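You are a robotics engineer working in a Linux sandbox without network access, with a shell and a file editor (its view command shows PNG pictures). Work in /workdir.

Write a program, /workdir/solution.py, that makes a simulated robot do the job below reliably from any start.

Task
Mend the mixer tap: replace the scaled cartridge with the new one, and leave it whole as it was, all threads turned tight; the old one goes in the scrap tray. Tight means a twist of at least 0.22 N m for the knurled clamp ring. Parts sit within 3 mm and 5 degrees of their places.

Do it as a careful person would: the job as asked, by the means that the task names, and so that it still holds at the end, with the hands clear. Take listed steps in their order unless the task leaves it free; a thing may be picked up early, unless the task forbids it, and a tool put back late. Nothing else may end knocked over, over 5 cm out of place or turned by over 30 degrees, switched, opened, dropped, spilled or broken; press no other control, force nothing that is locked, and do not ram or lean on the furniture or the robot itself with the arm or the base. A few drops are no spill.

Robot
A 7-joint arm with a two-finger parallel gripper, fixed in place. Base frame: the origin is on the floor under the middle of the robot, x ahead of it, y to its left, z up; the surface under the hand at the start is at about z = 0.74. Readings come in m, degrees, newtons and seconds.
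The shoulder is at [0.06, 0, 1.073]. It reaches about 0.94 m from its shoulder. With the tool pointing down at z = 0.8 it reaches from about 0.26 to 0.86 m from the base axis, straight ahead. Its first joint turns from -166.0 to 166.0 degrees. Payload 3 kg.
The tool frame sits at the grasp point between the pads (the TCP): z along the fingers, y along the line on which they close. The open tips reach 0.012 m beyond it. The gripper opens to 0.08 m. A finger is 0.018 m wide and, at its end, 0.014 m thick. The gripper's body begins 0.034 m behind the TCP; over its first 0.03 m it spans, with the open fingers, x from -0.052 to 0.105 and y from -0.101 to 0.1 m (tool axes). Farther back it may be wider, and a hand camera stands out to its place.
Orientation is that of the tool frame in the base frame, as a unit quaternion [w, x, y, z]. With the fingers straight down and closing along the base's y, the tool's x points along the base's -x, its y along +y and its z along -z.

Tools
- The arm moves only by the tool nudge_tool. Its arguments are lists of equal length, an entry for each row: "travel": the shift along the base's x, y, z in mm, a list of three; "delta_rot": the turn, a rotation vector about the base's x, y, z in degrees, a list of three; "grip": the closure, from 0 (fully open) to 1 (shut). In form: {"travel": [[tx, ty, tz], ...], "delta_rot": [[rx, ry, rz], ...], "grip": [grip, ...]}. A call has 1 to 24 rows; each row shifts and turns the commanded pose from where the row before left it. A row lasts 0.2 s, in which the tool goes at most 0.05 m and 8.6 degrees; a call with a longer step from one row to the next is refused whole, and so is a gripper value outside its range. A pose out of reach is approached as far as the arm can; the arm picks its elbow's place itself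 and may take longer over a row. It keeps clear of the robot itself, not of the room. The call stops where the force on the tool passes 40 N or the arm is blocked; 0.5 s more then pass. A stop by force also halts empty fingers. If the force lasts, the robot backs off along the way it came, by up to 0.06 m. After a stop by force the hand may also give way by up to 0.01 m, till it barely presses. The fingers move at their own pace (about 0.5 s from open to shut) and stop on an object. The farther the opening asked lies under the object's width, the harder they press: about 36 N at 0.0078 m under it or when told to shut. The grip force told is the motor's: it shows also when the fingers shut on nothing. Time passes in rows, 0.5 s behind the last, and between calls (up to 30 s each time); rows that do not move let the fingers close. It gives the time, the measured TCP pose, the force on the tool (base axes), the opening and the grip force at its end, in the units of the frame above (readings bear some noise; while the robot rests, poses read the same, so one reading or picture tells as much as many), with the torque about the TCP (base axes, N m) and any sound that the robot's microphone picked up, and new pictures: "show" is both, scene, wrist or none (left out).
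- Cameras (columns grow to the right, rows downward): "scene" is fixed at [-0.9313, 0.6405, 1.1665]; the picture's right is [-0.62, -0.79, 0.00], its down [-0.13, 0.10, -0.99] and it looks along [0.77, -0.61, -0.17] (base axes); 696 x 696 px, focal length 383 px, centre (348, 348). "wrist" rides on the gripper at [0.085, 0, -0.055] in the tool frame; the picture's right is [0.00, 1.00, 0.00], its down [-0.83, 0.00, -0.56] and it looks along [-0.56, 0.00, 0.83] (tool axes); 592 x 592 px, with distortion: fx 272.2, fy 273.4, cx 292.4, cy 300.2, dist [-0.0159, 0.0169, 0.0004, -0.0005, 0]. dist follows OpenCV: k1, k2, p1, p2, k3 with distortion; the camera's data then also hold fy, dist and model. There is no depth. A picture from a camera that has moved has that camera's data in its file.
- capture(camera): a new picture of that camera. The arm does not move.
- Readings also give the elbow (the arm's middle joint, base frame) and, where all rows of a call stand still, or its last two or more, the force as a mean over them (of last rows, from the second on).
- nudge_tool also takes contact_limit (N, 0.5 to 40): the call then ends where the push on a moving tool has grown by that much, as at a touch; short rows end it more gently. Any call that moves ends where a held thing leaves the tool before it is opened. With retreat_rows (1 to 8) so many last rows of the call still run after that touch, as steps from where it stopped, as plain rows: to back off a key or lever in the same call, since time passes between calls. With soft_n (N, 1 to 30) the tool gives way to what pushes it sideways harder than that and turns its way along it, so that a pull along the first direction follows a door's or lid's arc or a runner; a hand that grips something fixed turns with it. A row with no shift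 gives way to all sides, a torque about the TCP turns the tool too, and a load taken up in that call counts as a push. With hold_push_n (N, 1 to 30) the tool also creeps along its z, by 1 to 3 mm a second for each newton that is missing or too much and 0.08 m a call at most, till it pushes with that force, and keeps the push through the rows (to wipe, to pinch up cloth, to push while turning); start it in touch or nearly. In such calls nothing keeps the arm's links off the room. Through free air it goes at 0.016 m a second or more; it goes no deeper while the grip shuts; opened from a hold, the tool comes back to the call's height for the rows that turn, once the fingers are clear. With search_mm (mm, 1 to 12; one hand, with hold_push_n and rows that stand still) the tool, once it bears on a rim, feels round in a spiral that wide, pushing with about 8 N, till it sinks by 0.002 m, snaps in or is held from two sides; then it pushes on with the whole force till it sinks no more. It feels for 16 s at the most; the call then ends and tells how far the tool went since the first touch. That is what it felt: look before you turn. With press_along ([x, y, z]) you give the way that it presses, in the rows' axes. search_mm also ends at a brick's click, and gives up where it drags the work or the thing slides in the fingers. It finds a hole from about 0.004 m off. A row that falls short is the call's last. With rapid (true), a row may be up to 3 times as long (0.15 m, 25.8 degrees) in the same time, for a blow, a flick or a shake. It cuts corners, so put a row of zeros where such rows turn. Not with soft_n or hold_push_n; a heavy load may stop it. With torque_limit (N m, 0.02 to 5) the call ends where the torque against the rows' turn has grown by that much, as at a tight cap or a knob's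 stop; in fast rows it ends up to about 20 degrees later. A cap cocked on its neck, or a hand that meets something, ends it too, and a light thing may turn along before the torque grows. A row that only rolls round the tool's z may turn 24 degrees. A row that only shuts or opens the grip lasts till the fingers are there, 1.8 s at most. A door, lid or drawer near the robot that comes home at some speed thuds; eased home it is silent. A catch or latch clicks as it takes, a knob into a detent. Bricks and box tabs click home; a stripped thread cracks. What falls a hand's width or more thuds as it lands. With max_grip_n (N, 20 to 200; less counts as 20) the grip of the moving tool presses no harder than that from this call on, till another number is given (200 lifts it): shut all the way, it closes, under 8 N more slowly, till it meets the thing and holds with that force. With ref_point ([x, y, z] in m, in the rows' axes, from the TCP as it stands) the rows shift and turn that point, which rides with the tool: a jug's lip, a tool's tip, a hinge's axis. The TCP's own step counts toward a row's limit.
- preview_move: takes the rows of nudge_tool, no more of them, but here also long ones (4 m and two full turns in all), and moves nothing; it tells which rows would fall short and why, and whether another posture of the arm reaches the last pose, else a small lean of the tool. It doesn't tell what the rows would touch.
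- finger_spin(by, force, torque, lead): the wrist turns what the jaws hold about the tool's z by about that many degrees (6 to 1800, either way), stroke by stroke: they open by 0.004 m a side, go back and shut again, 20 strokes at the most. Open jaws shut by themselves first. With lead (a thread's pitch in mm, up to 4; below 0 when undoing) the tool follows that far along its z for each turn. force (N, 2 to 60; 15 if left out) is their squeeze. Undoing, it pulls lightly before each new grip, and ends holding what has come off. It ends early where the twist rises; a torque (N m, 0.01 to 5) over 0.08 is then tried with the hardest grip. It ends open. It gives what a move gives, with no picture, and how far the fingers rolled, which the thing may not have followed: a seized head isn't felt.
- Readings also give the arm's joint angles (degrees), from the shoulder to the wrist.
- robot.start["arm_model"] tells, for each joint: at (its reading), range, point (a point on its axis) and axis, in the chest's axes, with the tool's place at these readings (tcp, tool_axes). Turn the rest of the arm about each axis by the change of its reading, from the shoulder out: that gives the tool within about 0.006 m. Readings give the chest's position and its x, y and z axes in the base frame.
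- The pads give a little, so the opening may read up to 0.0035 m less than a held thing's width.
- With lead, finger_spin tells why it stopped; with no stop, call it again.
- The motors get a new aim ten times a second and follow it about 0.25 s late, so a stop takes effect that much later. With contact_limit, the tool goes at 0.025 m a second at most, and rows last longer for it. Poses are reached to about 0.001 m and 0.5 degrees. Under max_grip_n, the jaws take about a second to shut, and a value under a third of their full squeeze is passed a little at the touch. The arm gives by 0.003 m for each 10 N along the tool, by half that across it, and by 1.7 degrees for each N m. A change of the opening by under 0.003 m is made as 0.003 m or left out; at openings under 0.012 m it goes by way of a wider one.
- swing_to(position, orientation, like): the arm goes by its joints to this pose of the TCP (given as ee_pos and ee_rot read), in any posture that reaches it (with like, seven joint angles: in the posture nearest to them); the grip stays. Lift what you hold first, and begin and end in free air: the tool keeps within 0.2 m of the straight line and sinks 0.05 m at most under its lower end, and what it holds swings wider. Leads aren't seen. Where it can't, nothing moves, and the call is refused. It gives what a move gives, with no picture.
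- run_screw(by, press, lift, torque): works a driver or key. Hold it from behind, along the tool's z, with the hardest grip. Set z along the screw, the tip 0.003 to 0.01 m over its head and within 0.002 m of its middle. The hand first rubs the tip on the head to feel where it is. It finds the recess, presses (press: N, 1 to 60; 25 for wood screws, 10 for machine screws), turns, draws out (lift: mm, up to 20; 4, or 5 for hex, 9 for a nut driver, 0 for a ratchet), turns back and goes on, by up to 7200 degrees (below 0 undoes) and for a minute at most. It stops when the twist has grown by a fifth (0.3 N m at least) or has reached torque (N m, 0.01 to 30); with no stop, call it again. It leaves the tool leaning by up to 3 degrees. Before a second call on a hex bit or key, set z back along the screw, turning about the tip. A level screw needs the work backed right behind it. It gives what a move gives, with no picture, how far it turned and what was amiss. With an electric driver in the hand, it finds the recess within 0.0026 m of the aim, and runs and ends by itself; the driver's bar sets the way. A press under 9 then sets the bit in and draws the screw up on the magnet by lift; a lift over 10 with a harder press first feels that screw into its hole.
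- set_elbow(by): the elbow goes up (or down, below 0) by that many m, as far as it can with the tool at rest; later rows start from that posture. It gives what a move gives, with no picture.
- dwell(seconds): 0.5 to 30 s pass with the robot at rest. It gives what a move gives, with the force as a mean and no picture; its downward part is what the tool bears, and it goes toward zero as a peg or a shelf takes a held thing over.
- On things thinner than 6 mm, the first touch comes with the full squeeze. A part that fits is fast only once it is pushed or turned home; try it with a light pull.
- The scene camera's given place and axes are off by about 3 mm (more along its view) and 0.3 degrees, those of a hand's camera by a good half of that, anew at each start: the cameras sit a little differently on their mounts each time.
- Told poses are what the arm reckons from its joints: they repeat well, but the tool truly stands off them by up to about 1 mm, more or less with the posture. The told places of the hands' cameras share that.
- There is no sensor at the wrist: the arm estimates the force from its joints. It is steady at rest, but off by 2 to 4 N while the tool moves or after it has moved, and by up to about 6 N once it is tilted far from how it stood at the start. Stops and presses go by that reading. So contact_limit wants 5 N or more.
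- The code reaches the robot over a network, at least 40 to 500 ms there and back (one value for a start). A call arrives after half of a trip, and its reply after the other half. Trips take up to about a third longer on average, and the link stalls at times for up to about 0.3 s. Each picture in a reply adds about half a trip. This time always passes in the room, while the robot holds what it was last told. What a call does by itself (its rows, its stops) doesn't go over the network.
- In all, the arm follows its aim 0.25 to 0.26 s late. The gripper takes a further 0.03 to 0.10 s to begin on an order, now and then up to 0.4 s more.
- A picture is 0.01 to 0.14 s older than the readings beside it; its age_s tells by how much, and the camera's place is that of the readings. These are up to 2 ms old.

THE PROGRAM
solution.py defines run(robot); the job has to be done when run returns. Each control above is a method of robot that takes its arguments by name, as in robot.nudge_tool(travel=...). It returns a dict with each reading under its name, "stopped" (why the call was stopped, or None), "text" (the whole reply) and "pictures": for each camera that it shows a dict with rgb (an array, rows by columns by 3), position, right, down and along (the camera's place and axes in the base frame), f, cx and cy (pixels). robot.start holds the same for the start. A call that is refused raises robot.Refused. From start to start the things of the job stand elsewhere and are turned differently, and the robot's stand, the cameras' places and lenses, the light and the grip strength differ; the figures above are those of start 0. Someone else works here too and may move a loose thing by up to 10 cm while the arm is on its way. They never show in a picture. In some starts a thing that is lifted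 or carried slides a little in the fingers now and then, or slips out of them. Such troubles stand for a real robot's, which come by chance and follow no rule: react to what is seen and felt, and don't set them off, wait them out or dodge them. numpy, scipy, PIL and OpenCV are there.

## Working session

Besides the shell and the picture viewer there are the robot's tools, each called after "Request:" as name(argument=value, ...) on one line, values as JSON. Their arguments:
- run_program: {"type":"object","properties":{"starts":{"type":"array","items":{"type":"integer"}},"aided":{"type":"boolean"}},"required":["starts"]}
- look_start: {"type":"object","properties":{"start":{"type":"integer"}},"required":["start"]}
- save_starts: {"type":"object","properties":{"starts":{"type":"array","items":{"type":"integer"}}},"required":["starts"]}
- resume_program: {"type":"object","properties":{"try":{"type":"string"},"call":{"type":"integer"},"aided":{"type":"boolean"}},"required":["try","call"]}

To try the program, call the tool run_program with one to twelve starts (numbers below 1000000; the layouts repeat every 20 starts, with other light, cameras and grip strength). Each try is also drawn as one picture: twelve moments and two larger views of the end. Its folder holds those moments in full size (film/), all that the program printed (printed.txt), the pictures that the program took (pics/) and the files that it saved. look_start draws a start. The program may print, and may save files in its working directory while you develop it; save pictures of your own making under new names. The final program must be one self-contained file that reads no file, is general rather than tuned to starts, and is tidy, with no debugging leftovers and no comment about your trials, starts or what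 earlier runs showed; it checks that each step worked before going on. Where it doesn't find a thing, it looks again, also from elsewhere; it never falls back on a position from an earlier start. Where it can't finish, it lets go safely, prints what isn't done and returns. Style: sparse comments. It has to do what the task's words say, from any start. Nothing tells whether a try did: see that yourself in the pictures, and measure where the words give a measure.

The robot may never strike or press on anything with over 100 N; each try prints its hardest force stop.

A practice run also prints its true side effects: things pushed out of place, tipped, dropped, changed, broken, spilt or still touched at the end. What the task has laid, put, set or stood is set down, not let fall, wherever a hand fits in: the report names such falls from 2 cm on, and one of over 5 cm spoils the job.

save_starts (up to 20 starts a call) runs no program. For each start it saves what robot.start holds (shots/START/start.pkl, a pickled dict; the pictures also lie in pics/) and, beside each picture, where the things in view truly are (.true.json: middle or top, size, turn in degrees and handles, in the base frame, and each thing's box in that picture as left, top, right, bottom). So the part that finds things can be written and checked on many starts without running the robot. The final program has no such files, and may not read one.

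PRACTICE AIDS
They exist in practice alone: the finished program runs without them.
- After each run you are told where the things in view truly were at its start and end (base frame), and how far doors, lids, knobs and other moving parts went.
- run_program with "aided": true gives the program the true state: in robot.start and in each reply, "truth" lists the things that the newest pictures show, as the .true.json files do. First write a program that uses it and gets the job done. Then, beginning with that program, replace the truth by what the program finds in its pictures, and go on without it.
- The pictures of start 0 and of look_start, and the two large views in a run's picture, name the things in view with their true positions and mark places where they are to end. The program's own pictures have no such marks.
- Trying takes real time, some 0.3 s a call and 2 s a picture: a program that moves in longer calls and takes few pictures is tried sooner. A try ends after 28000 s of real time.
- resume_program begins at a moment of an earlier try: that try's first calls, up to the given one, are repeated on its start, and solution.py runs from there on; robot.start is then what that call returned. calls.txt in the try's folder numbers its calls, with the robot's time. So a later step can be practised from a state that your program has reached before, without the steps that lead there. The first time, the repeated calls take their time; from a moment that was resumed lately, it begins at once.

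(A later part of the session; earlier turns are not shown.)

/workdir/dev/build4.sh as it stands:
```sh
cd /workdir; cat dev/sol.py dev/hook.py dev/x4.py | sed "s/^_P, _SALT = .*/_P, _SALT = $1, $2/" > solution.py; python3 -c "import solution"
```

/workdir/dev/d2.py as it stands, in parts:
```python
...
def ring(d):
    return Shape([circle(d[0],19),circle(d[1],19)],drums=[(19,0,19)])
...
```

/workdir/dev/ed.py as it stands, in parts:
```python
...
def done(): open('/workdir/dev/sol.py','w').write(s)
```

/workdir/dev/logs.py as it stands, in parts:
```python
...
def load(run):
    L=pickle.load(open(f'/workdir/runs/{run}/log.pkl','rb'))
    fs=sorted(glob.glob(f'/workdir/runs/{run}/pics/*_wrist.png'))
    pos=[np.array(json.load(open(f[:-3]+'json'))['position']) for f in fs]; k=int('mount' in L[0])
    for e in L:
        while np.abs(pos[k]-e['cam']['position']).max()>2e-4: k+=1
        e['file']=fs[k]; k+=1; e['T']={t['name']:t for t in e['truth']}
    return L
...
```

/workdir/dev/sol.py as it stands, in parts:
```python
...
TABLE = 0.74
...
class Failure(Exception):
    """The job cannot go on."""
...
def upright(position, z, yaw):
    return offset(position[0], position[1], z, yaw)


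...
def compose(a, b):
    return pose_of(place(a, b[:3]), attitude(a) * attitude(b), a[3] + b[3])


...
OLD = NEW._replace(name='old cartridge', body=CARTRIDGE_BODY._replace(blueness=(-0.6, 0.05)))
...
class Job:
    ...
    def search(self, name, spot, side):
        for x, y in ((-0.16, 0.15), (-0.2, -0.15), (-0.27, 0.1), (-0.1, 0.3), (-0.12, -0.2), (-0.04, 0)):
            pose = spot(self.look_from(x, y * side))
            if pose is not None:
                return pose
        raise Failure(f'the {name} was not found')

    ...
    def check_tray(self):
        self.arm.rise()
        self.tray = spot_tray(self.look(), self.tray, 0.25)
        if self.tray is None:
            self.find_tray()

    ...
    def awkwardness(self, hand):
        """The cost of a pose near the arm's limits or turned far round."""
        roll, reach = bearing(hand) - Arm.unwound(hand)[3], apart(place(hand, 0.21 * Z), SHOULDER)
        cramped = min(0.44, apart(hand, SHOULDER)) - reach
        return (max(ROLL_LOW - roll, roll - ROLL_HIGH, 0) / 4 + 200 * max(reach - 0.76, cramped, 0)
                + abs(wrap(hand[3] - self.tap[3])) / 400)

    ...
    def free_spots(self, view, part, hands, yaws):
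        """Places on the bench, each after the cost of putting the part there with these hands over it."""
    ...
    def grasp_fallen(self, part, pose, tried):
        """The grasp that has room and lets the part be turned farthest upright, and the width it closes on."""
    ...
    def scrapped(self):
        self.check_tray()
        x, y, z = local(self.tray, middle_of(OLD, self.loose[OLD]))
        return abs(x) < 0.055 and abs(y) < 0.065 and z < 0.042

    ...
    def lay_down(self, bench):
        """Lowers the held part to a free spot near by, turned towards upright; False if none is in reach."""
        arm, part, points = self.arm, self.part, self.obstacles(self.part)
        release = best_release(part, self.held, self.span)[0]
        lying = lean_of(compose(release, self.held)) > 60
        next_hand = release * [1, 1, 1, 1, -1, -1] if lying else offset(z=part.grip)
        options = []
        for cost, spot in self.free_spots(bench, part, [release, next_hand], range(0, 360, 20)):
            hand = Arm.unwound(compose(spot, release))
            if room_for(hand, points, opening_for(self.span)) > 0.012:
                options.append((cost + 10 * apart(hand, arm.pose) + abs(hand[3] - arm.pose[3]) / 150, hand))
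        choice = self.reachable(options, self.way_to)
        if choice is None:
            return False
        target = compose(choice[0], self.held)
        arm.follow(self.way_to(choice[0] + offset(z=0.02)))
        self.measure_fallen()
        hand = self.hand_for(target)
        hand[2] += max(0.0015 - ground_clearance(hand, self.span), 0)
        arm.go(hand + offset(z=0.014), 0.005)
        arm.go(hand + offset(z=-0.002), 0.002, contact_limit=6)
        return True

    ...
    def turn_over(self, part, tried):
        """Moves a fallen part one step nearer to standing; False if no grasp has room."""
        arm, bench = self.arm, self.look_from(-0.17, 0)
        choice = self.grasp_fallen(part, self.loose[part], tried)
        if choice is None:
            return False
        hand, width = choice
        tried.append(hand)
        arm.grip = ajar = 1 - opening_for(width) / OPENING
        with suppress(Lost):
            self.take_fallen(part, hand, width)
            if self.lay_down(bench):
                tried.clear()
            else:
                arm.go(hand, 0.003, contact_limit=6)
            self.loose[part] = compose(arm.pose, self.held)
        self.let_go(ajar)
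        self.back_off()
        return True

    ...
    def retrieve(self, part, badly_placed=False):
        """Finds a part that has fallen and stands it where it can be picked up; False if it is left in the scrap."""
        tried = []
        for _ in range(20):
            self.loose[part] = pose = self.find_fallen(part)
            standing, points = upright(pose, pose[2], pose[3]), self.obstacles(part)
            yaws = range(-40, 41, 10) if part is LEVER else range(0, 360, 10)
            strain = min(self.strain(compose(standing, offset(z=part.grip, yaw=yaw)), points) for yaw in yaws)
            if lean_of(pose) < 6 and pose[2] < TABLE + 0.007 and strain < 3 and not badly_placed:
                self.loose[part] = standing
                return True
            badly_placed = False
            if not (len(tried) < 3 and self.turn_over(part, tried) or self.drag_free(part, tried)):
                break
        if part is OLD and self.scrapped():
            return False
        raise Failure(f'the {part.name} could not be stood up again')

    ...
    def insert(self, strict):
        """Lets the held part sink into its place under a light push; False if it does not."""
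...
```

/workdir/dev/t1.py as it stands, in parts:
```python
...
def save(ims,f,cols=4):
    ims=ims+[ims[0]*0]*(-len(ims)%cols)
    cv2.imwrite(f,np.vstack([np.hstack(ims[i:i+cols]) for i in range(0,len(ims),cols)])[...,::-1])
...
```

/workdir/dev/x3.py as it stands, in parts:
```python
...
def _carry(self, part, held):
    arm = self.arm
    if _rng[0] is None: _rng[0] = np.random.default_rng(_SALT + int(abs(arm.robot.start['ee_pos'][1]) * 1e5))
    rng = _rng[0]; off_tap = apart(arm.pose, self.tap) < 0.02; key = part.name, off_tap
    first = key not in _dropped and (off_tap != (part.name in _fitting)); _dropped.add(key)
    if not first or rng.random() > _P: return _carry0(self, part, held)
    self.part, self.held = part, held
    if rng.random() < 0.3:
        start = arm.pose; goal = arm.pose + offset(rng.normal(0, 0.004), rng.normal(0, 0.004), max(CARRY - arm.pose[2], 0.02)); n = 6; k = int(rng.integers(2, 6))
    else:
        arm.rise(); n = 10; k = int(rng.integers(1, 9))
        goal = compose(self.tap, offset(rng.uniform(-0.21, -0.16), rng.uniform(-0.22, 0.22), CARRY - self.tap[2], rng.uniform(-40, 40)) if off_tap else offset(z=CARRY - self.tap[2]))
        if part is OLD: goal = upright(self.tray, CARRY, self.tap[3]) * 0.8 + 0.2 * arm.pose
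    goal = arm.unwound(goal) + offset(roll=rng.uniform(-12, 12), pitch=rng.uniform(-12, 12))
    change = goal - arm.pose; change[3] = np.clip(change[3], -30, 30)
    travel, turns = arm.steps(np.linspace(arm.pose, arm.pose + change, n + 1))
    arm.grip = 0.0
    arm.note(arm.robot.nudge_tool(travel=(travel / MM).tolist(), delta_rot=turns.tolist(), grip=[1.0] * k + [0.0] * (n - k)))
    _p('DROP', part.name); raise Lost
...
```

View /workdir/pics/k_93.png

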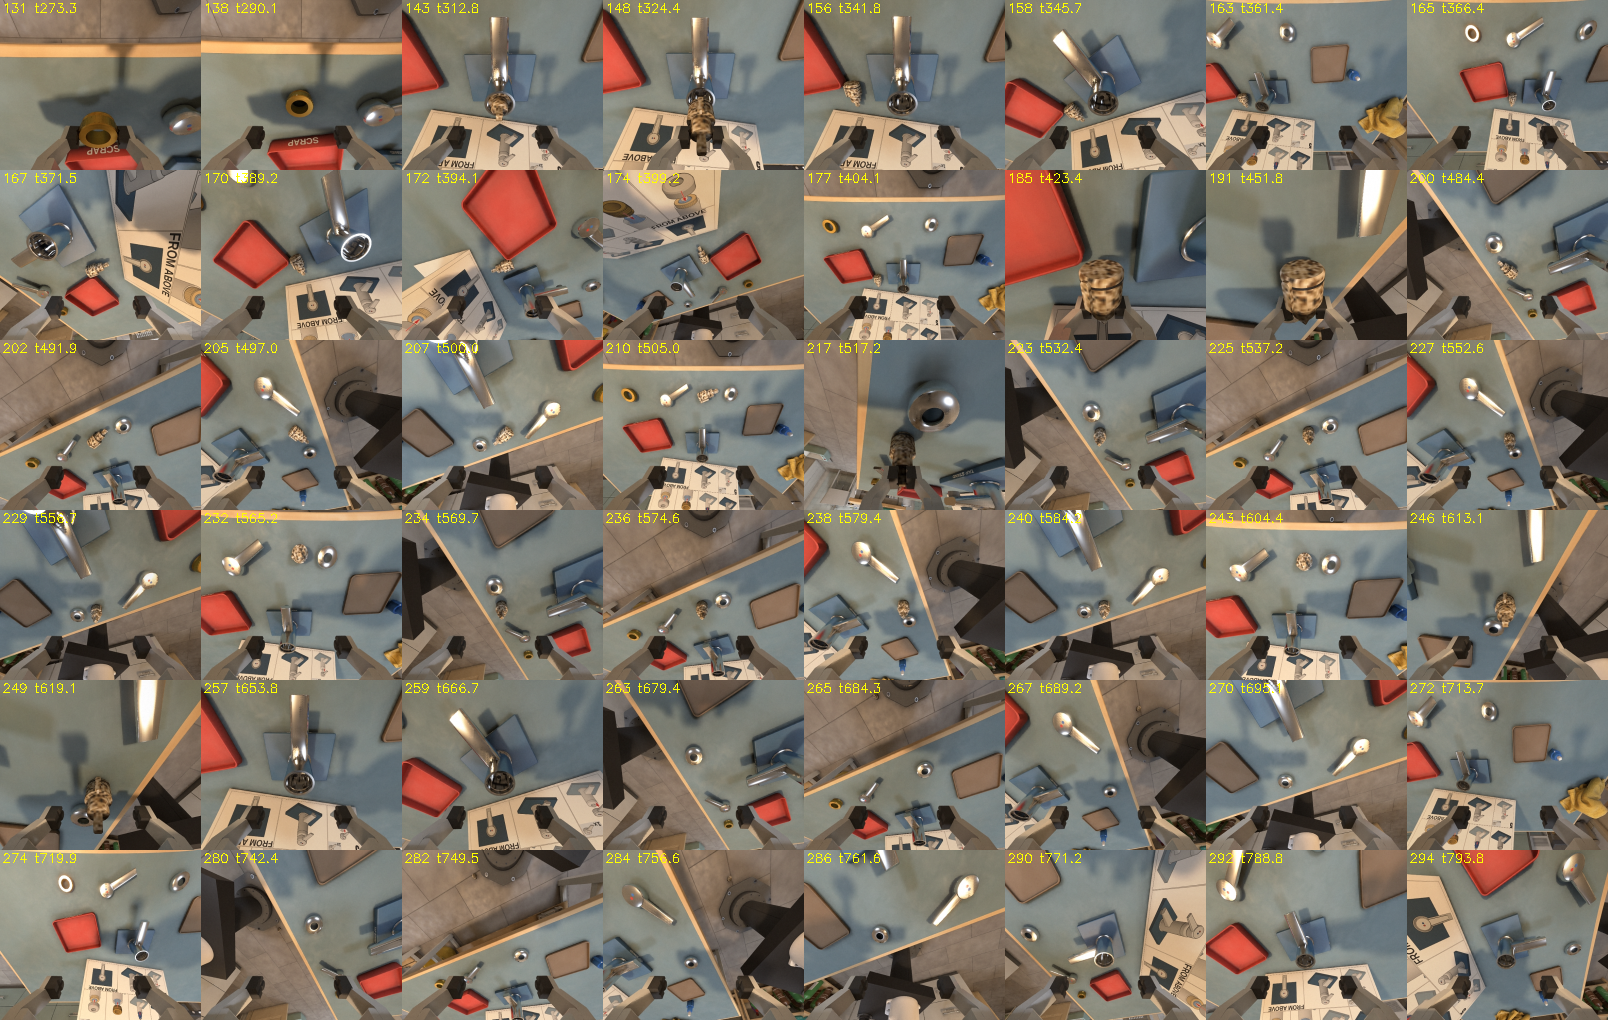

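View /workdir/pics/k_87.png

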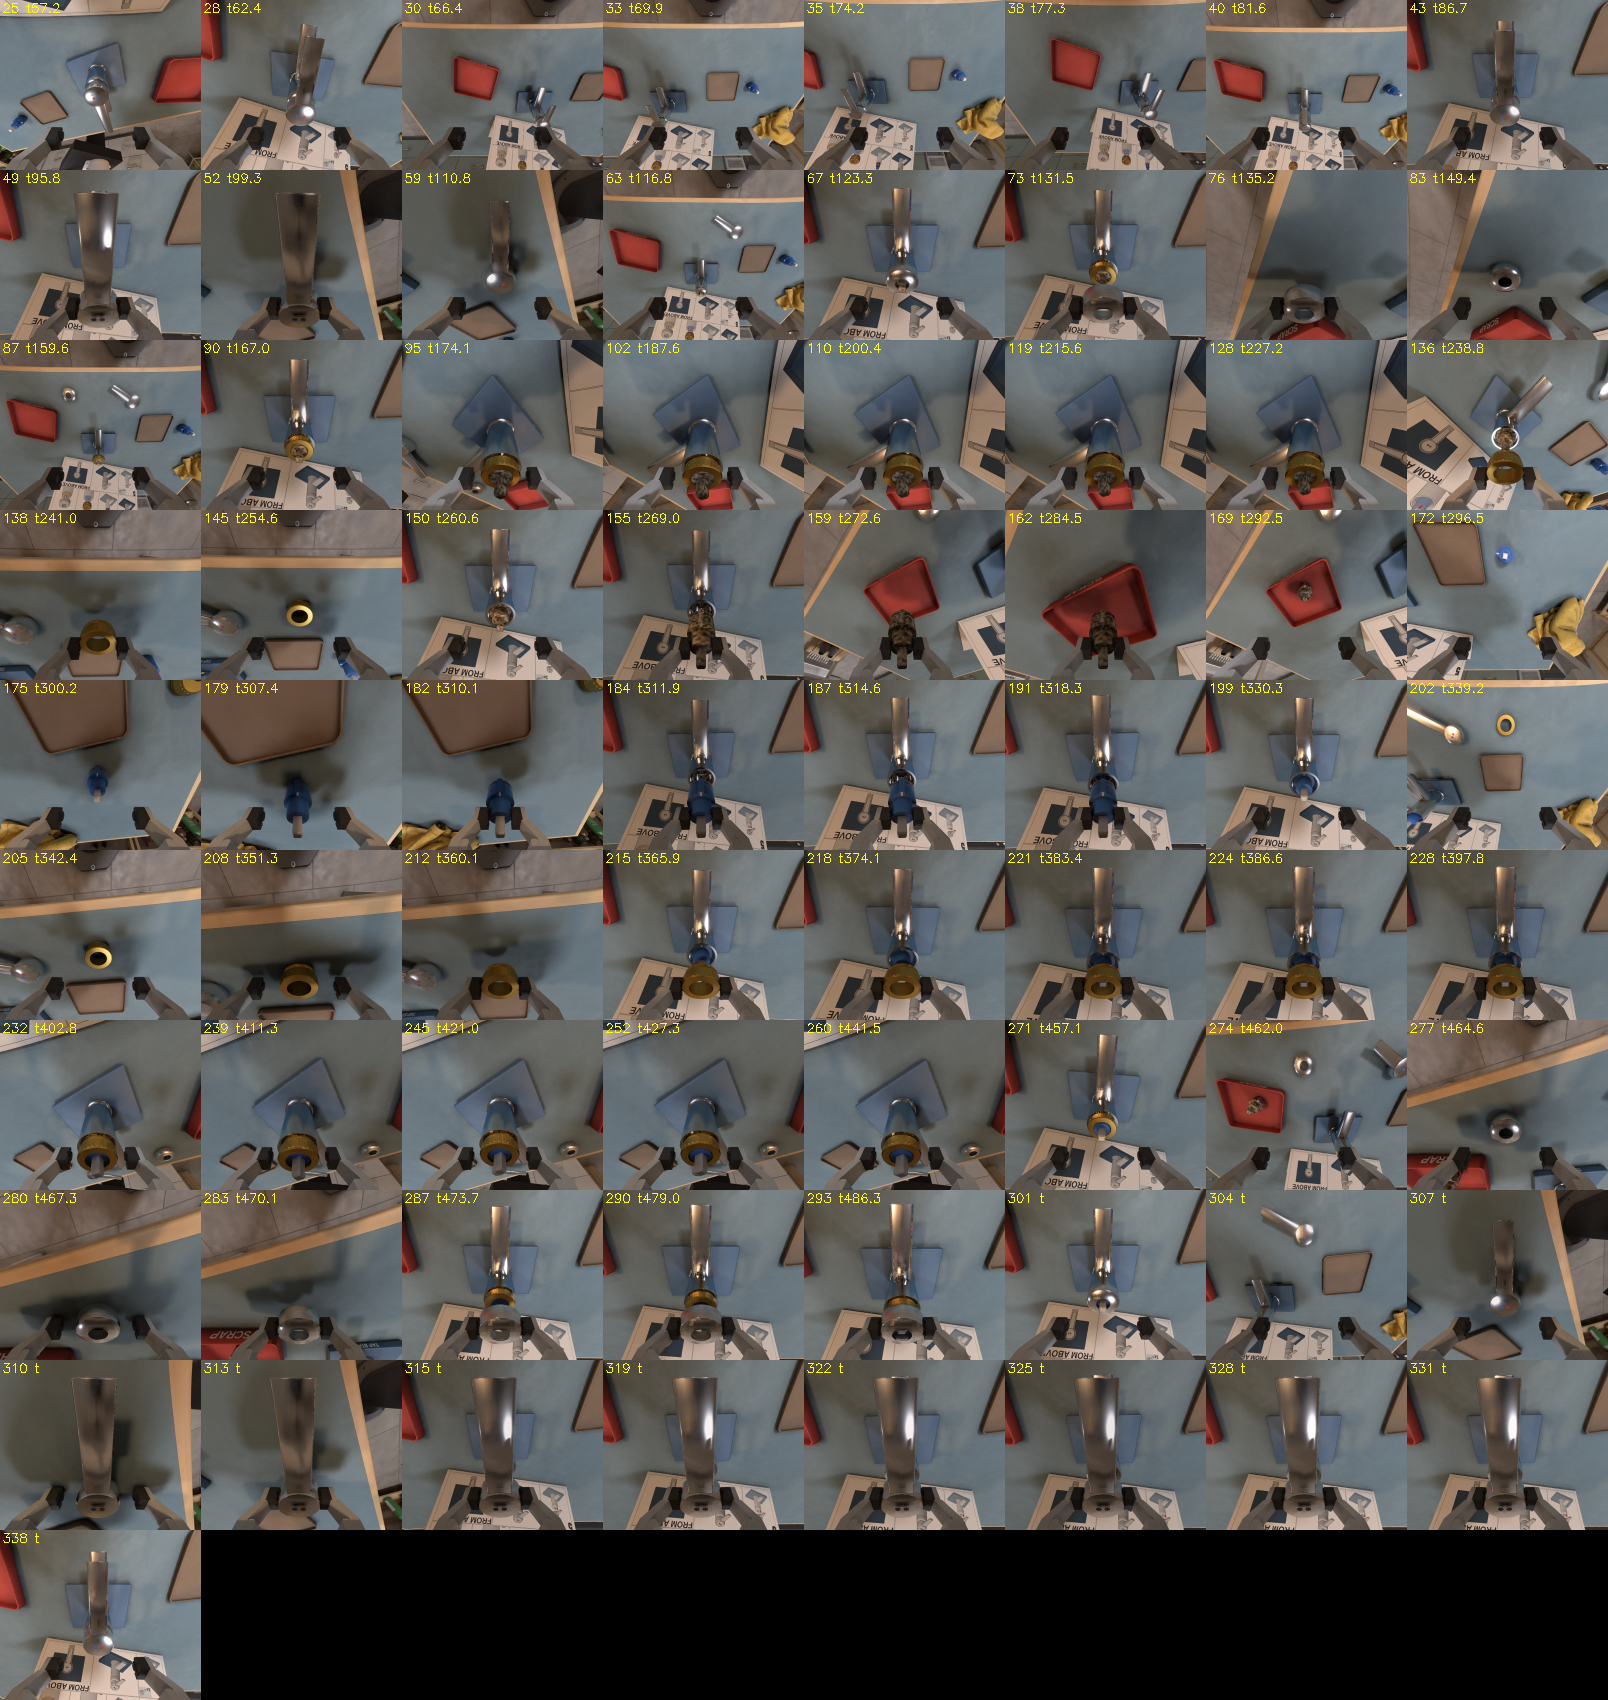

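```bash
cd /workdir; ls runs/047_start93/pics | grep wrist.png | sed -n 58,68p | tr '\n' ' '; awk '$1>=195 && $1<=232' runs/047_start93/calls.txt | tr '\n' ';'; python3 - <<'E'
from PIL import Image
import json
W=Image.new('RGB',(592*3,592*2))
for i,n in enumerate((210,217,232,243,246,249)):
    W.paste(Image.open(f'runs/047_start93/pics/{n}_wrist.png'),(592*(i%3),592*(i//3)))
    print(n,json.load(open(f'runs/047_start93/pics/{n}_wrist.json'))['position'])
W.save('pics/k1.png')
E
```

```text
236_wrist.png 238_wrist.png 240_wrist.png 243_wrist.png 246_wrist.png 249_wrist.png 257_wrist.png 259_wrist.png 263_wrist.png 265_wrist.png 267_wrist.png 195 461.4 s nudge_tool;196 462.5 s nudge_tool;197 466.3 s nudge_tool;198 467.4 s nudge_tool;199 483.3 s nudge_tool;200 484.4 s nudge_tool;201 490.0 s nudge_tool;202 491.9 s nudge_tool;203 493.0 s nudge_tool;204 494.5 s nudge_tool;205 497.0 s nudge_tool;206 498.2 s nudge_tool;207 500.0 s nudge_tool;208 501.5 s nudge_tool;209 503.0 s nudge_tool;210 505.0 s nudge_tool;211 509.1 s nudge_tool;212 510.2 s nudge_tool;213 511.4 s nudge_tool;214 513.2 s nudge_tool;215 514.4 s nudge_tool;216 516.1 s nudge_tool;217 517.2 s nudge_tool;218 521.6 s nudge_tool;219 522.7 s nudge_tool;220 526.4 s nudge_tool;221 527.5 s nudge_tool;222 531.2 s nudge_tool;223 532.4 s nudge_tool;224 536.0 s nudge_tool;225 537.2 s nudge_tool;226 551.5 s nudge_tool;227 552.6 s nudge_tool;228 555.6 s nudge_tool;229 556.7 s nudge_tool;230 558.5 s nudge_tool;231 560.6 s nudge_tool;232 565.2 s swing_to;210 [0.4368, 0.1029, 1.105]
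217 [0.34, 0.2062, 0.8308]
232 [0.4324, 0.1466, 1.0018]
243 [0.4205, 0.1373, 1.0007]
246 [0.5142, 0.1168, 0.8987]
249 [0.5163, 0.1171, 0.8516]
```

View /workdir/pics/k1.png

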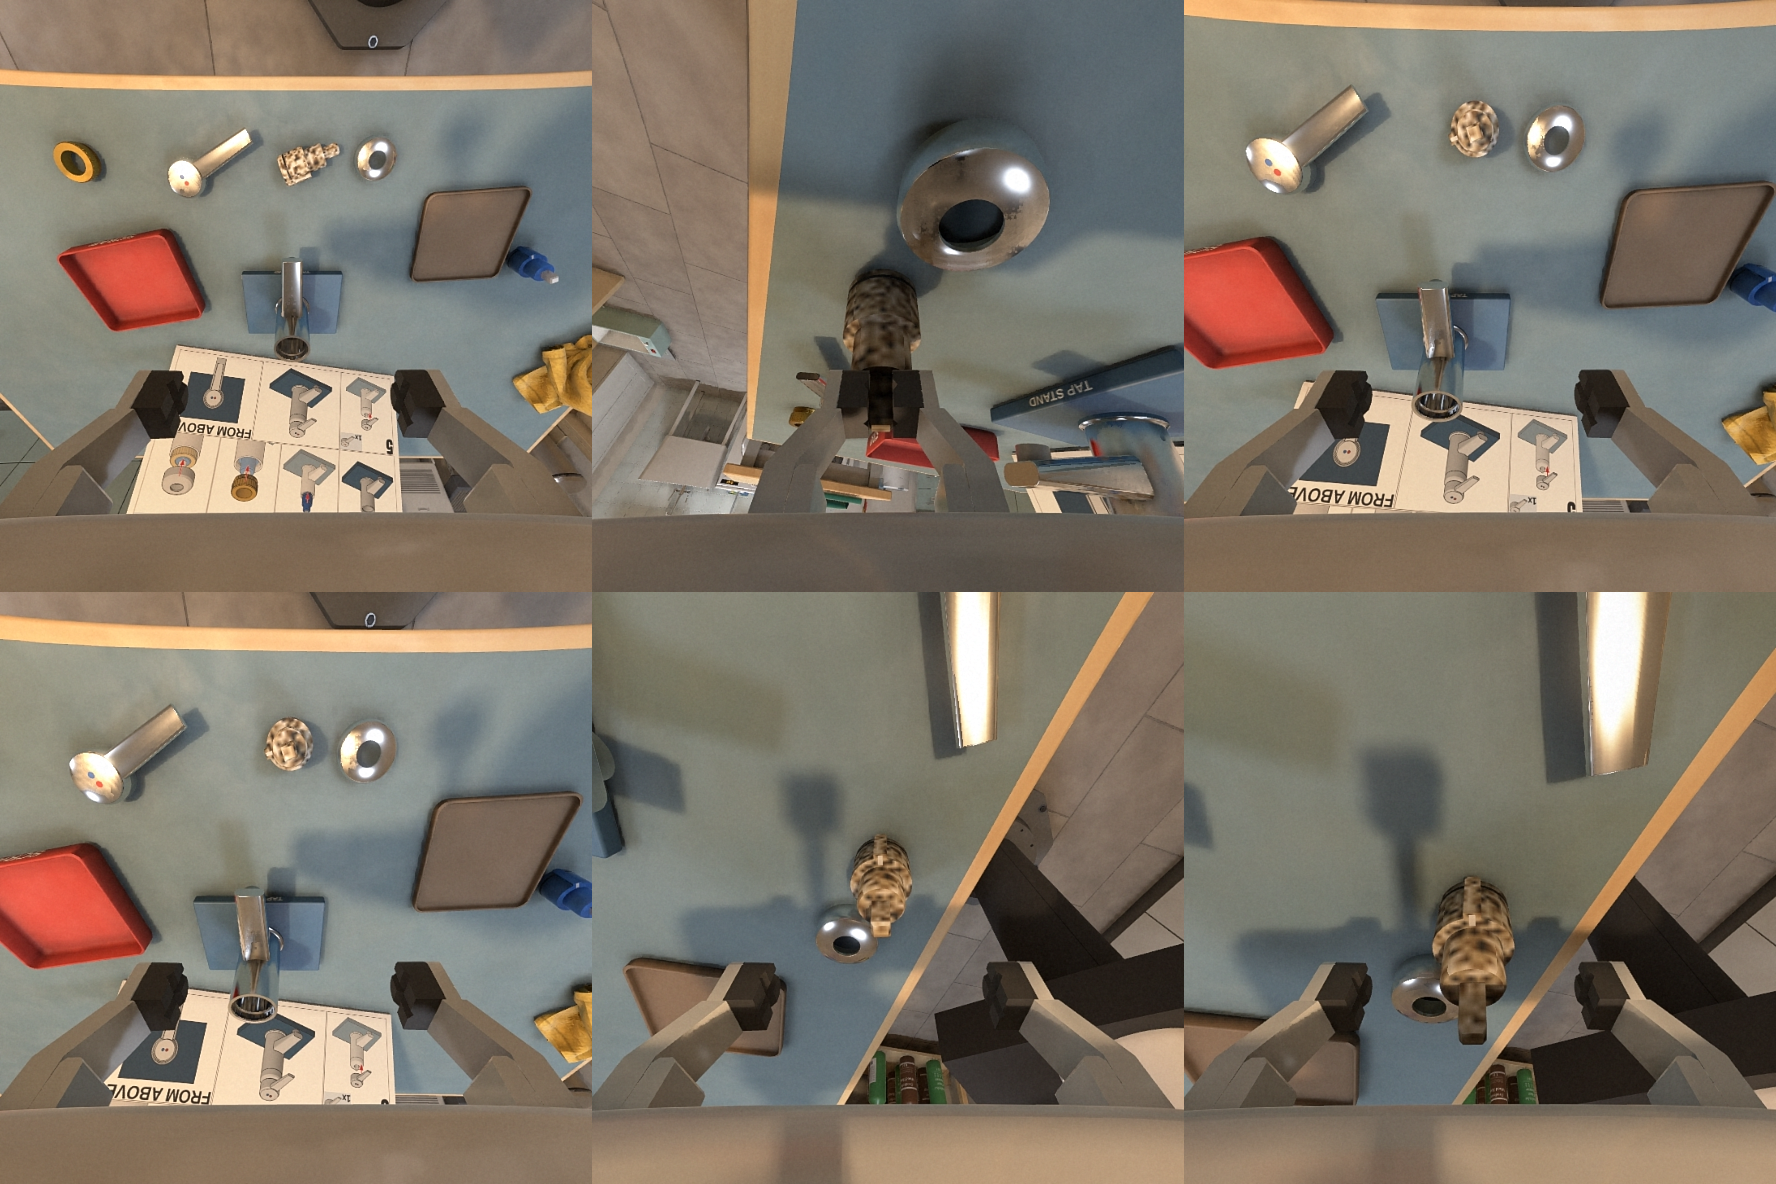

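```bash
cd /workdir; awk '$1>=195 && $1<=240' runs/047_start87/calls.txt | awk '{printf "%s:%s ", $1,$2} END{print ""}'; for n in 232 239 245 252 260 271; do python3 -c "
import json; j=json.load(open('runs/047_start87/pics/${n}_wrist.json')); print($n, {k:v for k,v in j.items() if k in ('position','time','t','age_s')})"; done; cat > dev/k5.py <<'E'
import glob,re,numpy as np
for d in sorted(glob.glob('runs/0[2-4]*')):
    try: txt=open(d+'/printed.txt').read()
    except: continue
    m=re.search(r'install clamp ring(.*?)install shroud',txt,re.S)
    if not m: continue
    T=re.findall(r'on_tap clamp ring.*tap \[(\S+) (\S+) \S+ y(\S+)',m[1]); pre=re.findall(r'on_tap new cartridge.*tap \[(\S+) (\S+) \S+ y(\S+)',txt)
    if not T or not pre: continue
    a,b=np.array(pre[-1],float),np.array(T[-1],float); s=np.hypot(*(a-b)[:2])
    if s>1.5:
        print(d,round(s,1),round(b[2]-a[2],1))
        for l in m[1].splitlines():
            if re.search('twist|is_tight|on_tap|shut_on',l): print('    ',l[:150])
E
python3 dev/k5.py | tail -90
```

```text
195:325.0 196:327.1 197:327.9 198:328.8 199:330.3 200:334.9 201:336.2 202:339.2 203:339.9 204:340.9 205:342.4 206:346.7 207:348.6 208:351.3 209:352.1 210:353.0 211:354.5 212:360.1 213:362.3 214:365.1 215:365.9 216:366.8 217:368.3 218:374.1 219:378.9 220:380.7 221:383.4 222:384.2 223:385.1 224:386.6 225:392.0 226:396.2 227:397.0 228:397.8 229:398.8 230:399.8 231:402.0 232:402.8 233:403.9 234:405.5 235:406.3 236:407.7 237:409.7 238:410.4 239:411.3 240:413.5 
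232 {'position': [0.6962, 0.3061, 0.9208], 'age_s': 0.045}
239 {'position': [0.6972, 0.3014, 0.9158], 'age_s': 0.02}
245 {'position': [0.6971, 0.3032, 0.9208], 'age_s': 0.022}
252 {'position': [0.696, 0.3038, 0.9195], 'age_s': 0.038}
260 {'position': [0.6973, 0.3035, 0.9187], 'age_s': 0.049}
271 {'position': [0.5549, 0.2222, 0.9624], 'age_s': 0.023}
      376.4   on_tap clamp ring -> [0.7 0.1 2.1 y0.0 0.0 0.7] sup 0.67 #70 tap [686.1 211.7 739.9 y44.8 0.0 0.0]
      378.8   shut_on 0.0410 -> None w 0.0405 gf 30.2
      383.2   twist -225 of -225 F [8.4, 2.5, 0.2] T -0.02
      388.1   on_tap clamp ring -> [0.4 0.2 0.7 y0.0 -0.0 0.5] sup 0.61 #71 tap [686.2 212.1 739.9 y44.8 0.0 0.0]
      390.5   shut_on 0.0410 -> None w 0.0415 gf 30.6
      394.9   twist -224 of -224 F [5.9, 2.4, -1.2] T -0.06
      400.3   on_tap clamp ring -> [-0.0 0.2 -0.5 y0.0 -0.1 -0.1] sup 0.63 #72 tap [686.0 212.0 739.9 y44.8 0.0 0.0]
      402.7   shut_on 0.0410 -> None w 0.0405 gf 29.7
      406.9   twist -197 of -225 F [-3.0, -2.7, 0.1] T 0.07
      413.2   is_tight  -> True [0.6, 0.47, 0.37, 0.37, 0.13, 0.08, 0.32, 0.74]
      414.0   twist 1 of 2 F [-1.6, -6.0, -0.4] T 0.15
      419.9  on_tap clamp ring -> [0.4 -0.1 -0.7 y0.0 0.1 0.2] sup 0.83 #73 tap [686.5 210.9 739.9 y42.6 0.0 0.0]
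runs/032_start45 3.5 -3.4
      365.0   shut_on 0.0410 -> None w 0.0407 gf 40.1
      395.7   on_tap clamp ring -> [0.9 0.1 3.8 y0.0 0.2 0.6] sup 0.67 #55 tap [211.9 -615.4 739.4 y314.8 0.0 0.0]
      399.0   shut_on 0.0410 -> None w 0.0407 gf 40.9
      404.0   twist -232 of -231 F [5.1, -3.6, -0.1] T -0.07
      410.1   on_tap clamp ring -> [0.1 -0.3 3.1 y0.0 0.1 0.2] sup 0.68 #56 tap [212.8 -616.2 739.4 y314.7 0.0 0.0]
      413.4   shut_on 0.0410 -> None w 0.0414 gf 41.0
      420.5   twist -226 of -226 F [-1.0, -0.4, 0.7] T -0.16
      426.5   on_tap clamp ring -> [0.7 0.2 1.8 y0.0 0.1 0.5] sup 0.63 #57 tap [211.9 -615.3 739.4 y314.7 0.0 0.0]
      429.8   shut_on 0.0410 -> None w 0.0403 gf 41.1
      435.0   twist -225 of -225 F [2.4, -8.6, -0.1] T -0.12
      440.9   on_tap clamp ring -> [0.2 0.5 0.6 y0.0 -0.2 -0.1] sup 0.64 #58 tap [211.8 -615.3 739.4 y314.7 0.0 0.0]
      444.2   shut_on 0.0410 -> None w 0.0414 gf 40.1
      448.9   twist -225 of -225 F [2.1, -7.5, -0.3] T -0.05
      455.0   on_tap clamp ring -> [0.1 0.5 -0.4 y0.0 -0.2 -0.2] sup 0.64 #59 tap [211.9 -615.3 739.4 y314.8 0.0 0.0]
      458.2   shut_on 0.0410 -> None w 0.0403 gf 41.0
      462.7   twist -198 of -225 F [0.8, 4.3, 0.7] T -0.6
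      471.7   is_tight -0.0900 -> True [0.82, 0.82, 0.31, 0.51, 0.24, 0.04, 0.09, 0.73]
      479.1  on_tap clamp ring -> [0.3 -0.1 -0.2 y0.0 0.1 0.2] sup 0.77 #60 tap [208.8 -615.3 739.4 y311.4 0.0 0.0]
runs/037_start29 2.5 -1.6
      319.1   shut_on 0.0410 -> None w 0.0408 gf 28.0
      365.0   shut_on 0.0410 -> None w 0.0404 gf 27.8
      391.3   on_tap clamp ring -> [0.4 -0.3 4.1 y0.0 0.2 0.5] sup 0.64 #72 tap [757.0 212.2 740.4 y44.8 0.0 0.0]
      393.7   shut_on 0.0410 -> None w 0.0410 gf 28.0
      398.3   twist -232 of -232 F [0.0, 3.5, 4.2] T 0.0
      403.3   on_tap clamp ring -> [-0.3 -0.5 3.6 y0.0 0.1 0.2] sup 0.62 #73 tap [757.9 212.9 740.4 y44.8 0.0 0.0]
      405.9   shut_on 0.0410 -> None w 0.0415 gf 27.9
      411.0   twist -226 of -226 F [0.2, -0.1, -3.0] T 0.02
      416.8   on_tap clamp ring -> [-0.2 -0.5 2.5 y0.0 0.1 0.2] sup 0.65 #74 tap [758.0 213.0 740.4 y44.8 0.0 0.0]
      419.2   shut_on 0.0410 -> None w 0.0407 gf 27.5
      424.4   twist -227 of -227 F [2.8, 1.6, -5.1] T 0.1
      430.1   on_tap clamp ring -> [0.1 0.0 1.0 y0.0 -0.1 0.2] sup 0.61 #75 tap [757.0 212.4 740.4 y44.8 0.0 0.0]
      432.0   shut_on 0.0410 -> None w 0.0416 gf 27.8
      442.4   twist -226 of -226 F [4.9, 5.0, 0.3] T -0.02
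      447.3   on_tap clamp ring -> [0.3 -0.1 0.2 y0.0 -0.0 0.4] sup 0.66 #76 tap [757.1 212.3 740.4 y44.7 0.0 0.0]
      449.8   shut_on 0.0410 -> None w 0.0407 gf 28.2
      459.2   twist -197 of -226 F [-0.1, 1.7, -0.9] T -0.11
      465.4   is_tight 0.0800 -> True [0.55, 0.53, 0.28, 0.32, 0.22, 0.06, -0.11, 0.5]
      471.7  on_tap clamp ring -> [0.4 -0.1 0.2 y0.0 0.2 0.4] sup 0.71 #77 tap [756.8 210.3 740.4 y43.3 0.0 0.0]
runs/042_start60 1.9 -1.6
      889.2   shut_on 0.0410 -> None w 0.0415 gf 25.4
      926.2   on_tap clamp ring -> [0.6 -0.6 4.0 y0.0 -0.1 0.4] sup 0.62 #116 tap [649.9 318.4 740.0 y44.6 0.0 0.0]
      929.5   shut_on 0.0410 -> None w 0.0416 gf 26.5
      934.4   twist -233 of -233 F [9.7, 1.5, 4.4] T 0.18
      940.3   on_tap clamp ring -> [0.6 -0.5 3.0 y0.0 -0.1 0.4] sup 0.60 #117 tap [650.1 318.4 740.0 y44.6 0.0 0.0]
      943.0   shut_on 0.0410 -> None w 0.0404 gf 25.6
      947.7   twist -228 of -228 F [7.7, 4.4, -0.3] T 0.09
      954.2   on_tap clamp ring -> [0.5 -0.3 1.6 y0.0 -0.1 0.4] sup 0.63 #118 tap [649.8 318.5 740.0 y44.7 0.0 0.0]
      957.4   shut_on 0.0410 -> None w 0.0415 gf 25.9
      963.9   twist -229 of -229 F [8.4, 2.3, -0.8] T 0.18
      970.7   on_tap clamp ring -> [0.5 -0.4 0.9 y0.0 -0.1 0.3] sup 0.62 #119 tap [649.8 318.6 740.0 y44.6 0.0 0.0]
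      973.9   shut_on 0.0410 -> None w 0.0413 gf 25.1
      981.3   twist -130 of -228 F [-0.8, 1.2, 0.2] T 0.1
      990.1   is_tight 0.0900 -> False [0.1, 0.03, 0.09, 0.03, 0.04, 0.0, 0.09, 0.06]
      995.4   on_tap clamp ring -> [0.3 -0.4 0.3 y0.0 -0.1 0.1] sup 0.63 #120 tap [649.9 318.4 740.0 y44.6 0.0 0.0]
      998.6   shut_on 0.0410 -> None w 0.0404 gf 25.4
     1012.6   twist -232 of -232 F [5.7, 3.8, 1.0] T 0.2
     1022.4   is_tight 0.1000 -> True [0.42, 0.61, 0.24, 0.17, 0.36, 0.18, 0.1, 0.45]
     1030.4  on_tap clamp ring -> [0.5 0.1 -0.5 y0.0 0.1 0.3] sup 0.77 #121 tap [650.6 317.3 740.0 y43.5 0.0 0.0]
runs/042_start67 3.2 -2.5
      883.2   shut_on 0.0410 -> None w 0.0406 gf 33.1
      919.7   on_tap clamp ring -> [0.9 -0.1 3.9 y0.0 0.3 0.6] sup 0.62 #116 tap [614.3 283.3 740.5 y45.0 0.0 0.0]
      922.9   shut_on 0.0410 -> None w 0.0406 gf 33.0
      927.8   twist -232 of -232 F [6.9, 3.0, 4.3] T -0.02
      934.0   on_tap clamp ring -> [0.3 0.4 2.9 y0.0 -0.1 -0.1] sup 0.64 #117 tap [614.5 283.4 740.5 y45.1 0.0 0.0]
      937.2   shut_on 0.0410 -> None w 0.0416 gf 32.8
      942.0   twist -224 of -224 F [8.5, 1.5, 0.9] T 0.01
      948.0   on_tap clamp ring -> [0.2 0.4 1.7 y0.0 -0.1 -0.2] sup 0.61 #118 tap [614.4 283.7 740.5 y45.2 0.0 0.0]
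      951.2   shut_on 0.0410 -> None w 0.0403 gf 33.2
      955.9   twist -224 of -223 F [9.1, 0.9, -0.5] T -0.01
      962.3   on_tap clamp ring -> [-0.1 -0.3 1.0 y0.0 0.0 0.3] sup 0.62 #119 tap [615.5 284.7 740.5 y45.1 0.0 0.0]
      965.6   shut_on 0.0410 -> None w 0.0416 gf 33.1
      978.1   twist -224 of -224 F [4.4, 1.4, 2.8] T 0.06
      984.0   on_tap clamp ring -> [0.2 0.4 0.0 y0.0 -0.2 -0.1] sup 0.62 #120 tap [614.4 283.5 740.5 y45.2 0.0 0.0]
      987.4   shut_on 0.0410 -> None w 0.0403 gf 33.1
      997.0   twist -185 of -224 F [-0.4, 0.9, 2.0] T -0.32
      999.2   is_tight -0.0100 -> True [0.58, 0.88]
     1006.1  on_tap clamp ring -> [0.3 -0.2 -0.4 y0.0 0.2 0.3] sup 0.79 #121 tap [614.4 281.3 740.5 y42.7 0.0 0.0]
```

```bash
cd /workdir; grep -H "raised Lost" runs/0[2-4]*/printed.txt | grep -E "measure_held|measure_fallen" | awk '{print $1,$3,$NF}' | sed 's/runs.//; s/.printed.txt://' | sort -k3 -n | awk '{printf "%s %s %s | ", $1,$2,$3} END{print ""}'; echo; grep -h "left the tool" runs/0[2-4]*/printed.txt | wc -l; grep -h -A1 "left the tool" runs/0[2-4]*/printed.txt | grep raised | awk '{print $2,$NF}' | sort | uniq -c
```

```text
026_start1 measure_held 0.0084 | 044_start64 measure_fallen 0.0084 | 

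49
      9 align 0.0
      1 free_spot 0.0
      8 lay_down 0.0
      8 pick 0.0
      1 pick 0.0011
      2 scrap 0.0
      8 set_down 0.0
      3 take_fallen 0.0
      7 take_off 0.0
      1 take_off 0.0113
```

```bash
cd /workdir; python3 - <<'E'
import sys; sys.path.insert(0,'dev'); from ed import *
rep('''        """Lowers the held part to a free spot near by, turned towards upright; False if none is in reach."""
''','''        """Lowers the held part, turned towards upright, to a free spot near by or, if it is scrap, into the tray;
        False if no place is in reach."""
''')
rep('''        options = []
        for cost, spot in self.free_spots(bench, part, [release, next_hand], range(0, 360, 20)):
''','''        yaws, options = range(0, 360, 20), []
        in_tray = [upright(self.tray, TABLE + 0.004, yaw) for yaw in yaws if part is OLD]
        preferred = [(self.awkwardness(compose(spot, release)) - 20, spot) for spot in in_tray]
        for cost, spot in [*preferred, *self.free_spots(bench, part, [release, next_hand], yaws)]:
''')
rep('''        choice = self.grasp_fallen(part, self.loose[part], tried)
''','''        if part is OLD:
            self.check_tray()
        choice = self.grasp_fallen(part, self.loose[part], tried)
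''')
rep('''                break
        if part is OLD and self.scrapped():
''','''                break
            if part is OLD and not tried and self.scrapped():
                return False
        if part is OLD and self.scrapped():
''')
done()
E
diff dev/sol_v6.py dev/sol.py; awk 'length>120' dev/sol.py | wc -l
cat > dev/x6.py <<'E'

_carry1 = Job.carry
def _carry2(self, part, held):
    global _P
    _P = 1.0 if part is OLD else 0.0
    r = _carry1(self, part, held)
    if _count[0] is not None: _count[0] = 0.02 + 0.8 * _count[0]
    return r
Job.carry = _carry2
def _stop(self, part): raise Failure('test ends')
Job.install = _stop
E
sh dev/build4.sh 1 3; cat dev/x6.py >> solution.py; python3 -c "import solution"
```

```text
1231c1231,1232
<         """Lowers the held part to a free spot near by, turned towards upright; False if none is in reach."""
---
>         """Lowers the held part, turned towards upright, to a free spot near by or, if it is scrap, into the tray;
>         False if no place is in reach."""
1236,1237c1237,1240
<         options = []
<         for cost, spot in self.free_spots(bench, part, [release, next_hand], range(0, 360, 20)):
---
>         yaws, options = range(0, 360, 20), []
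>         in_tray = [upright(self.tray, TABLE + 0.004, yaw) for yaw in yaws if part is OLD]
>         preferred = [(self.awkwardness(compose(spot, release)) - 20, spot) for spot in in_tray]
>         for cost, spot in [*preferred, *self.free_spots(bench, part, [release, next_hand], yaws)]:
1260a1264,1265
>         if part is OLD:
>             self.check_tray()
1310a1316,1317
>             if part is OLD and not tried and self.scrapped():
>                 return False
0
```

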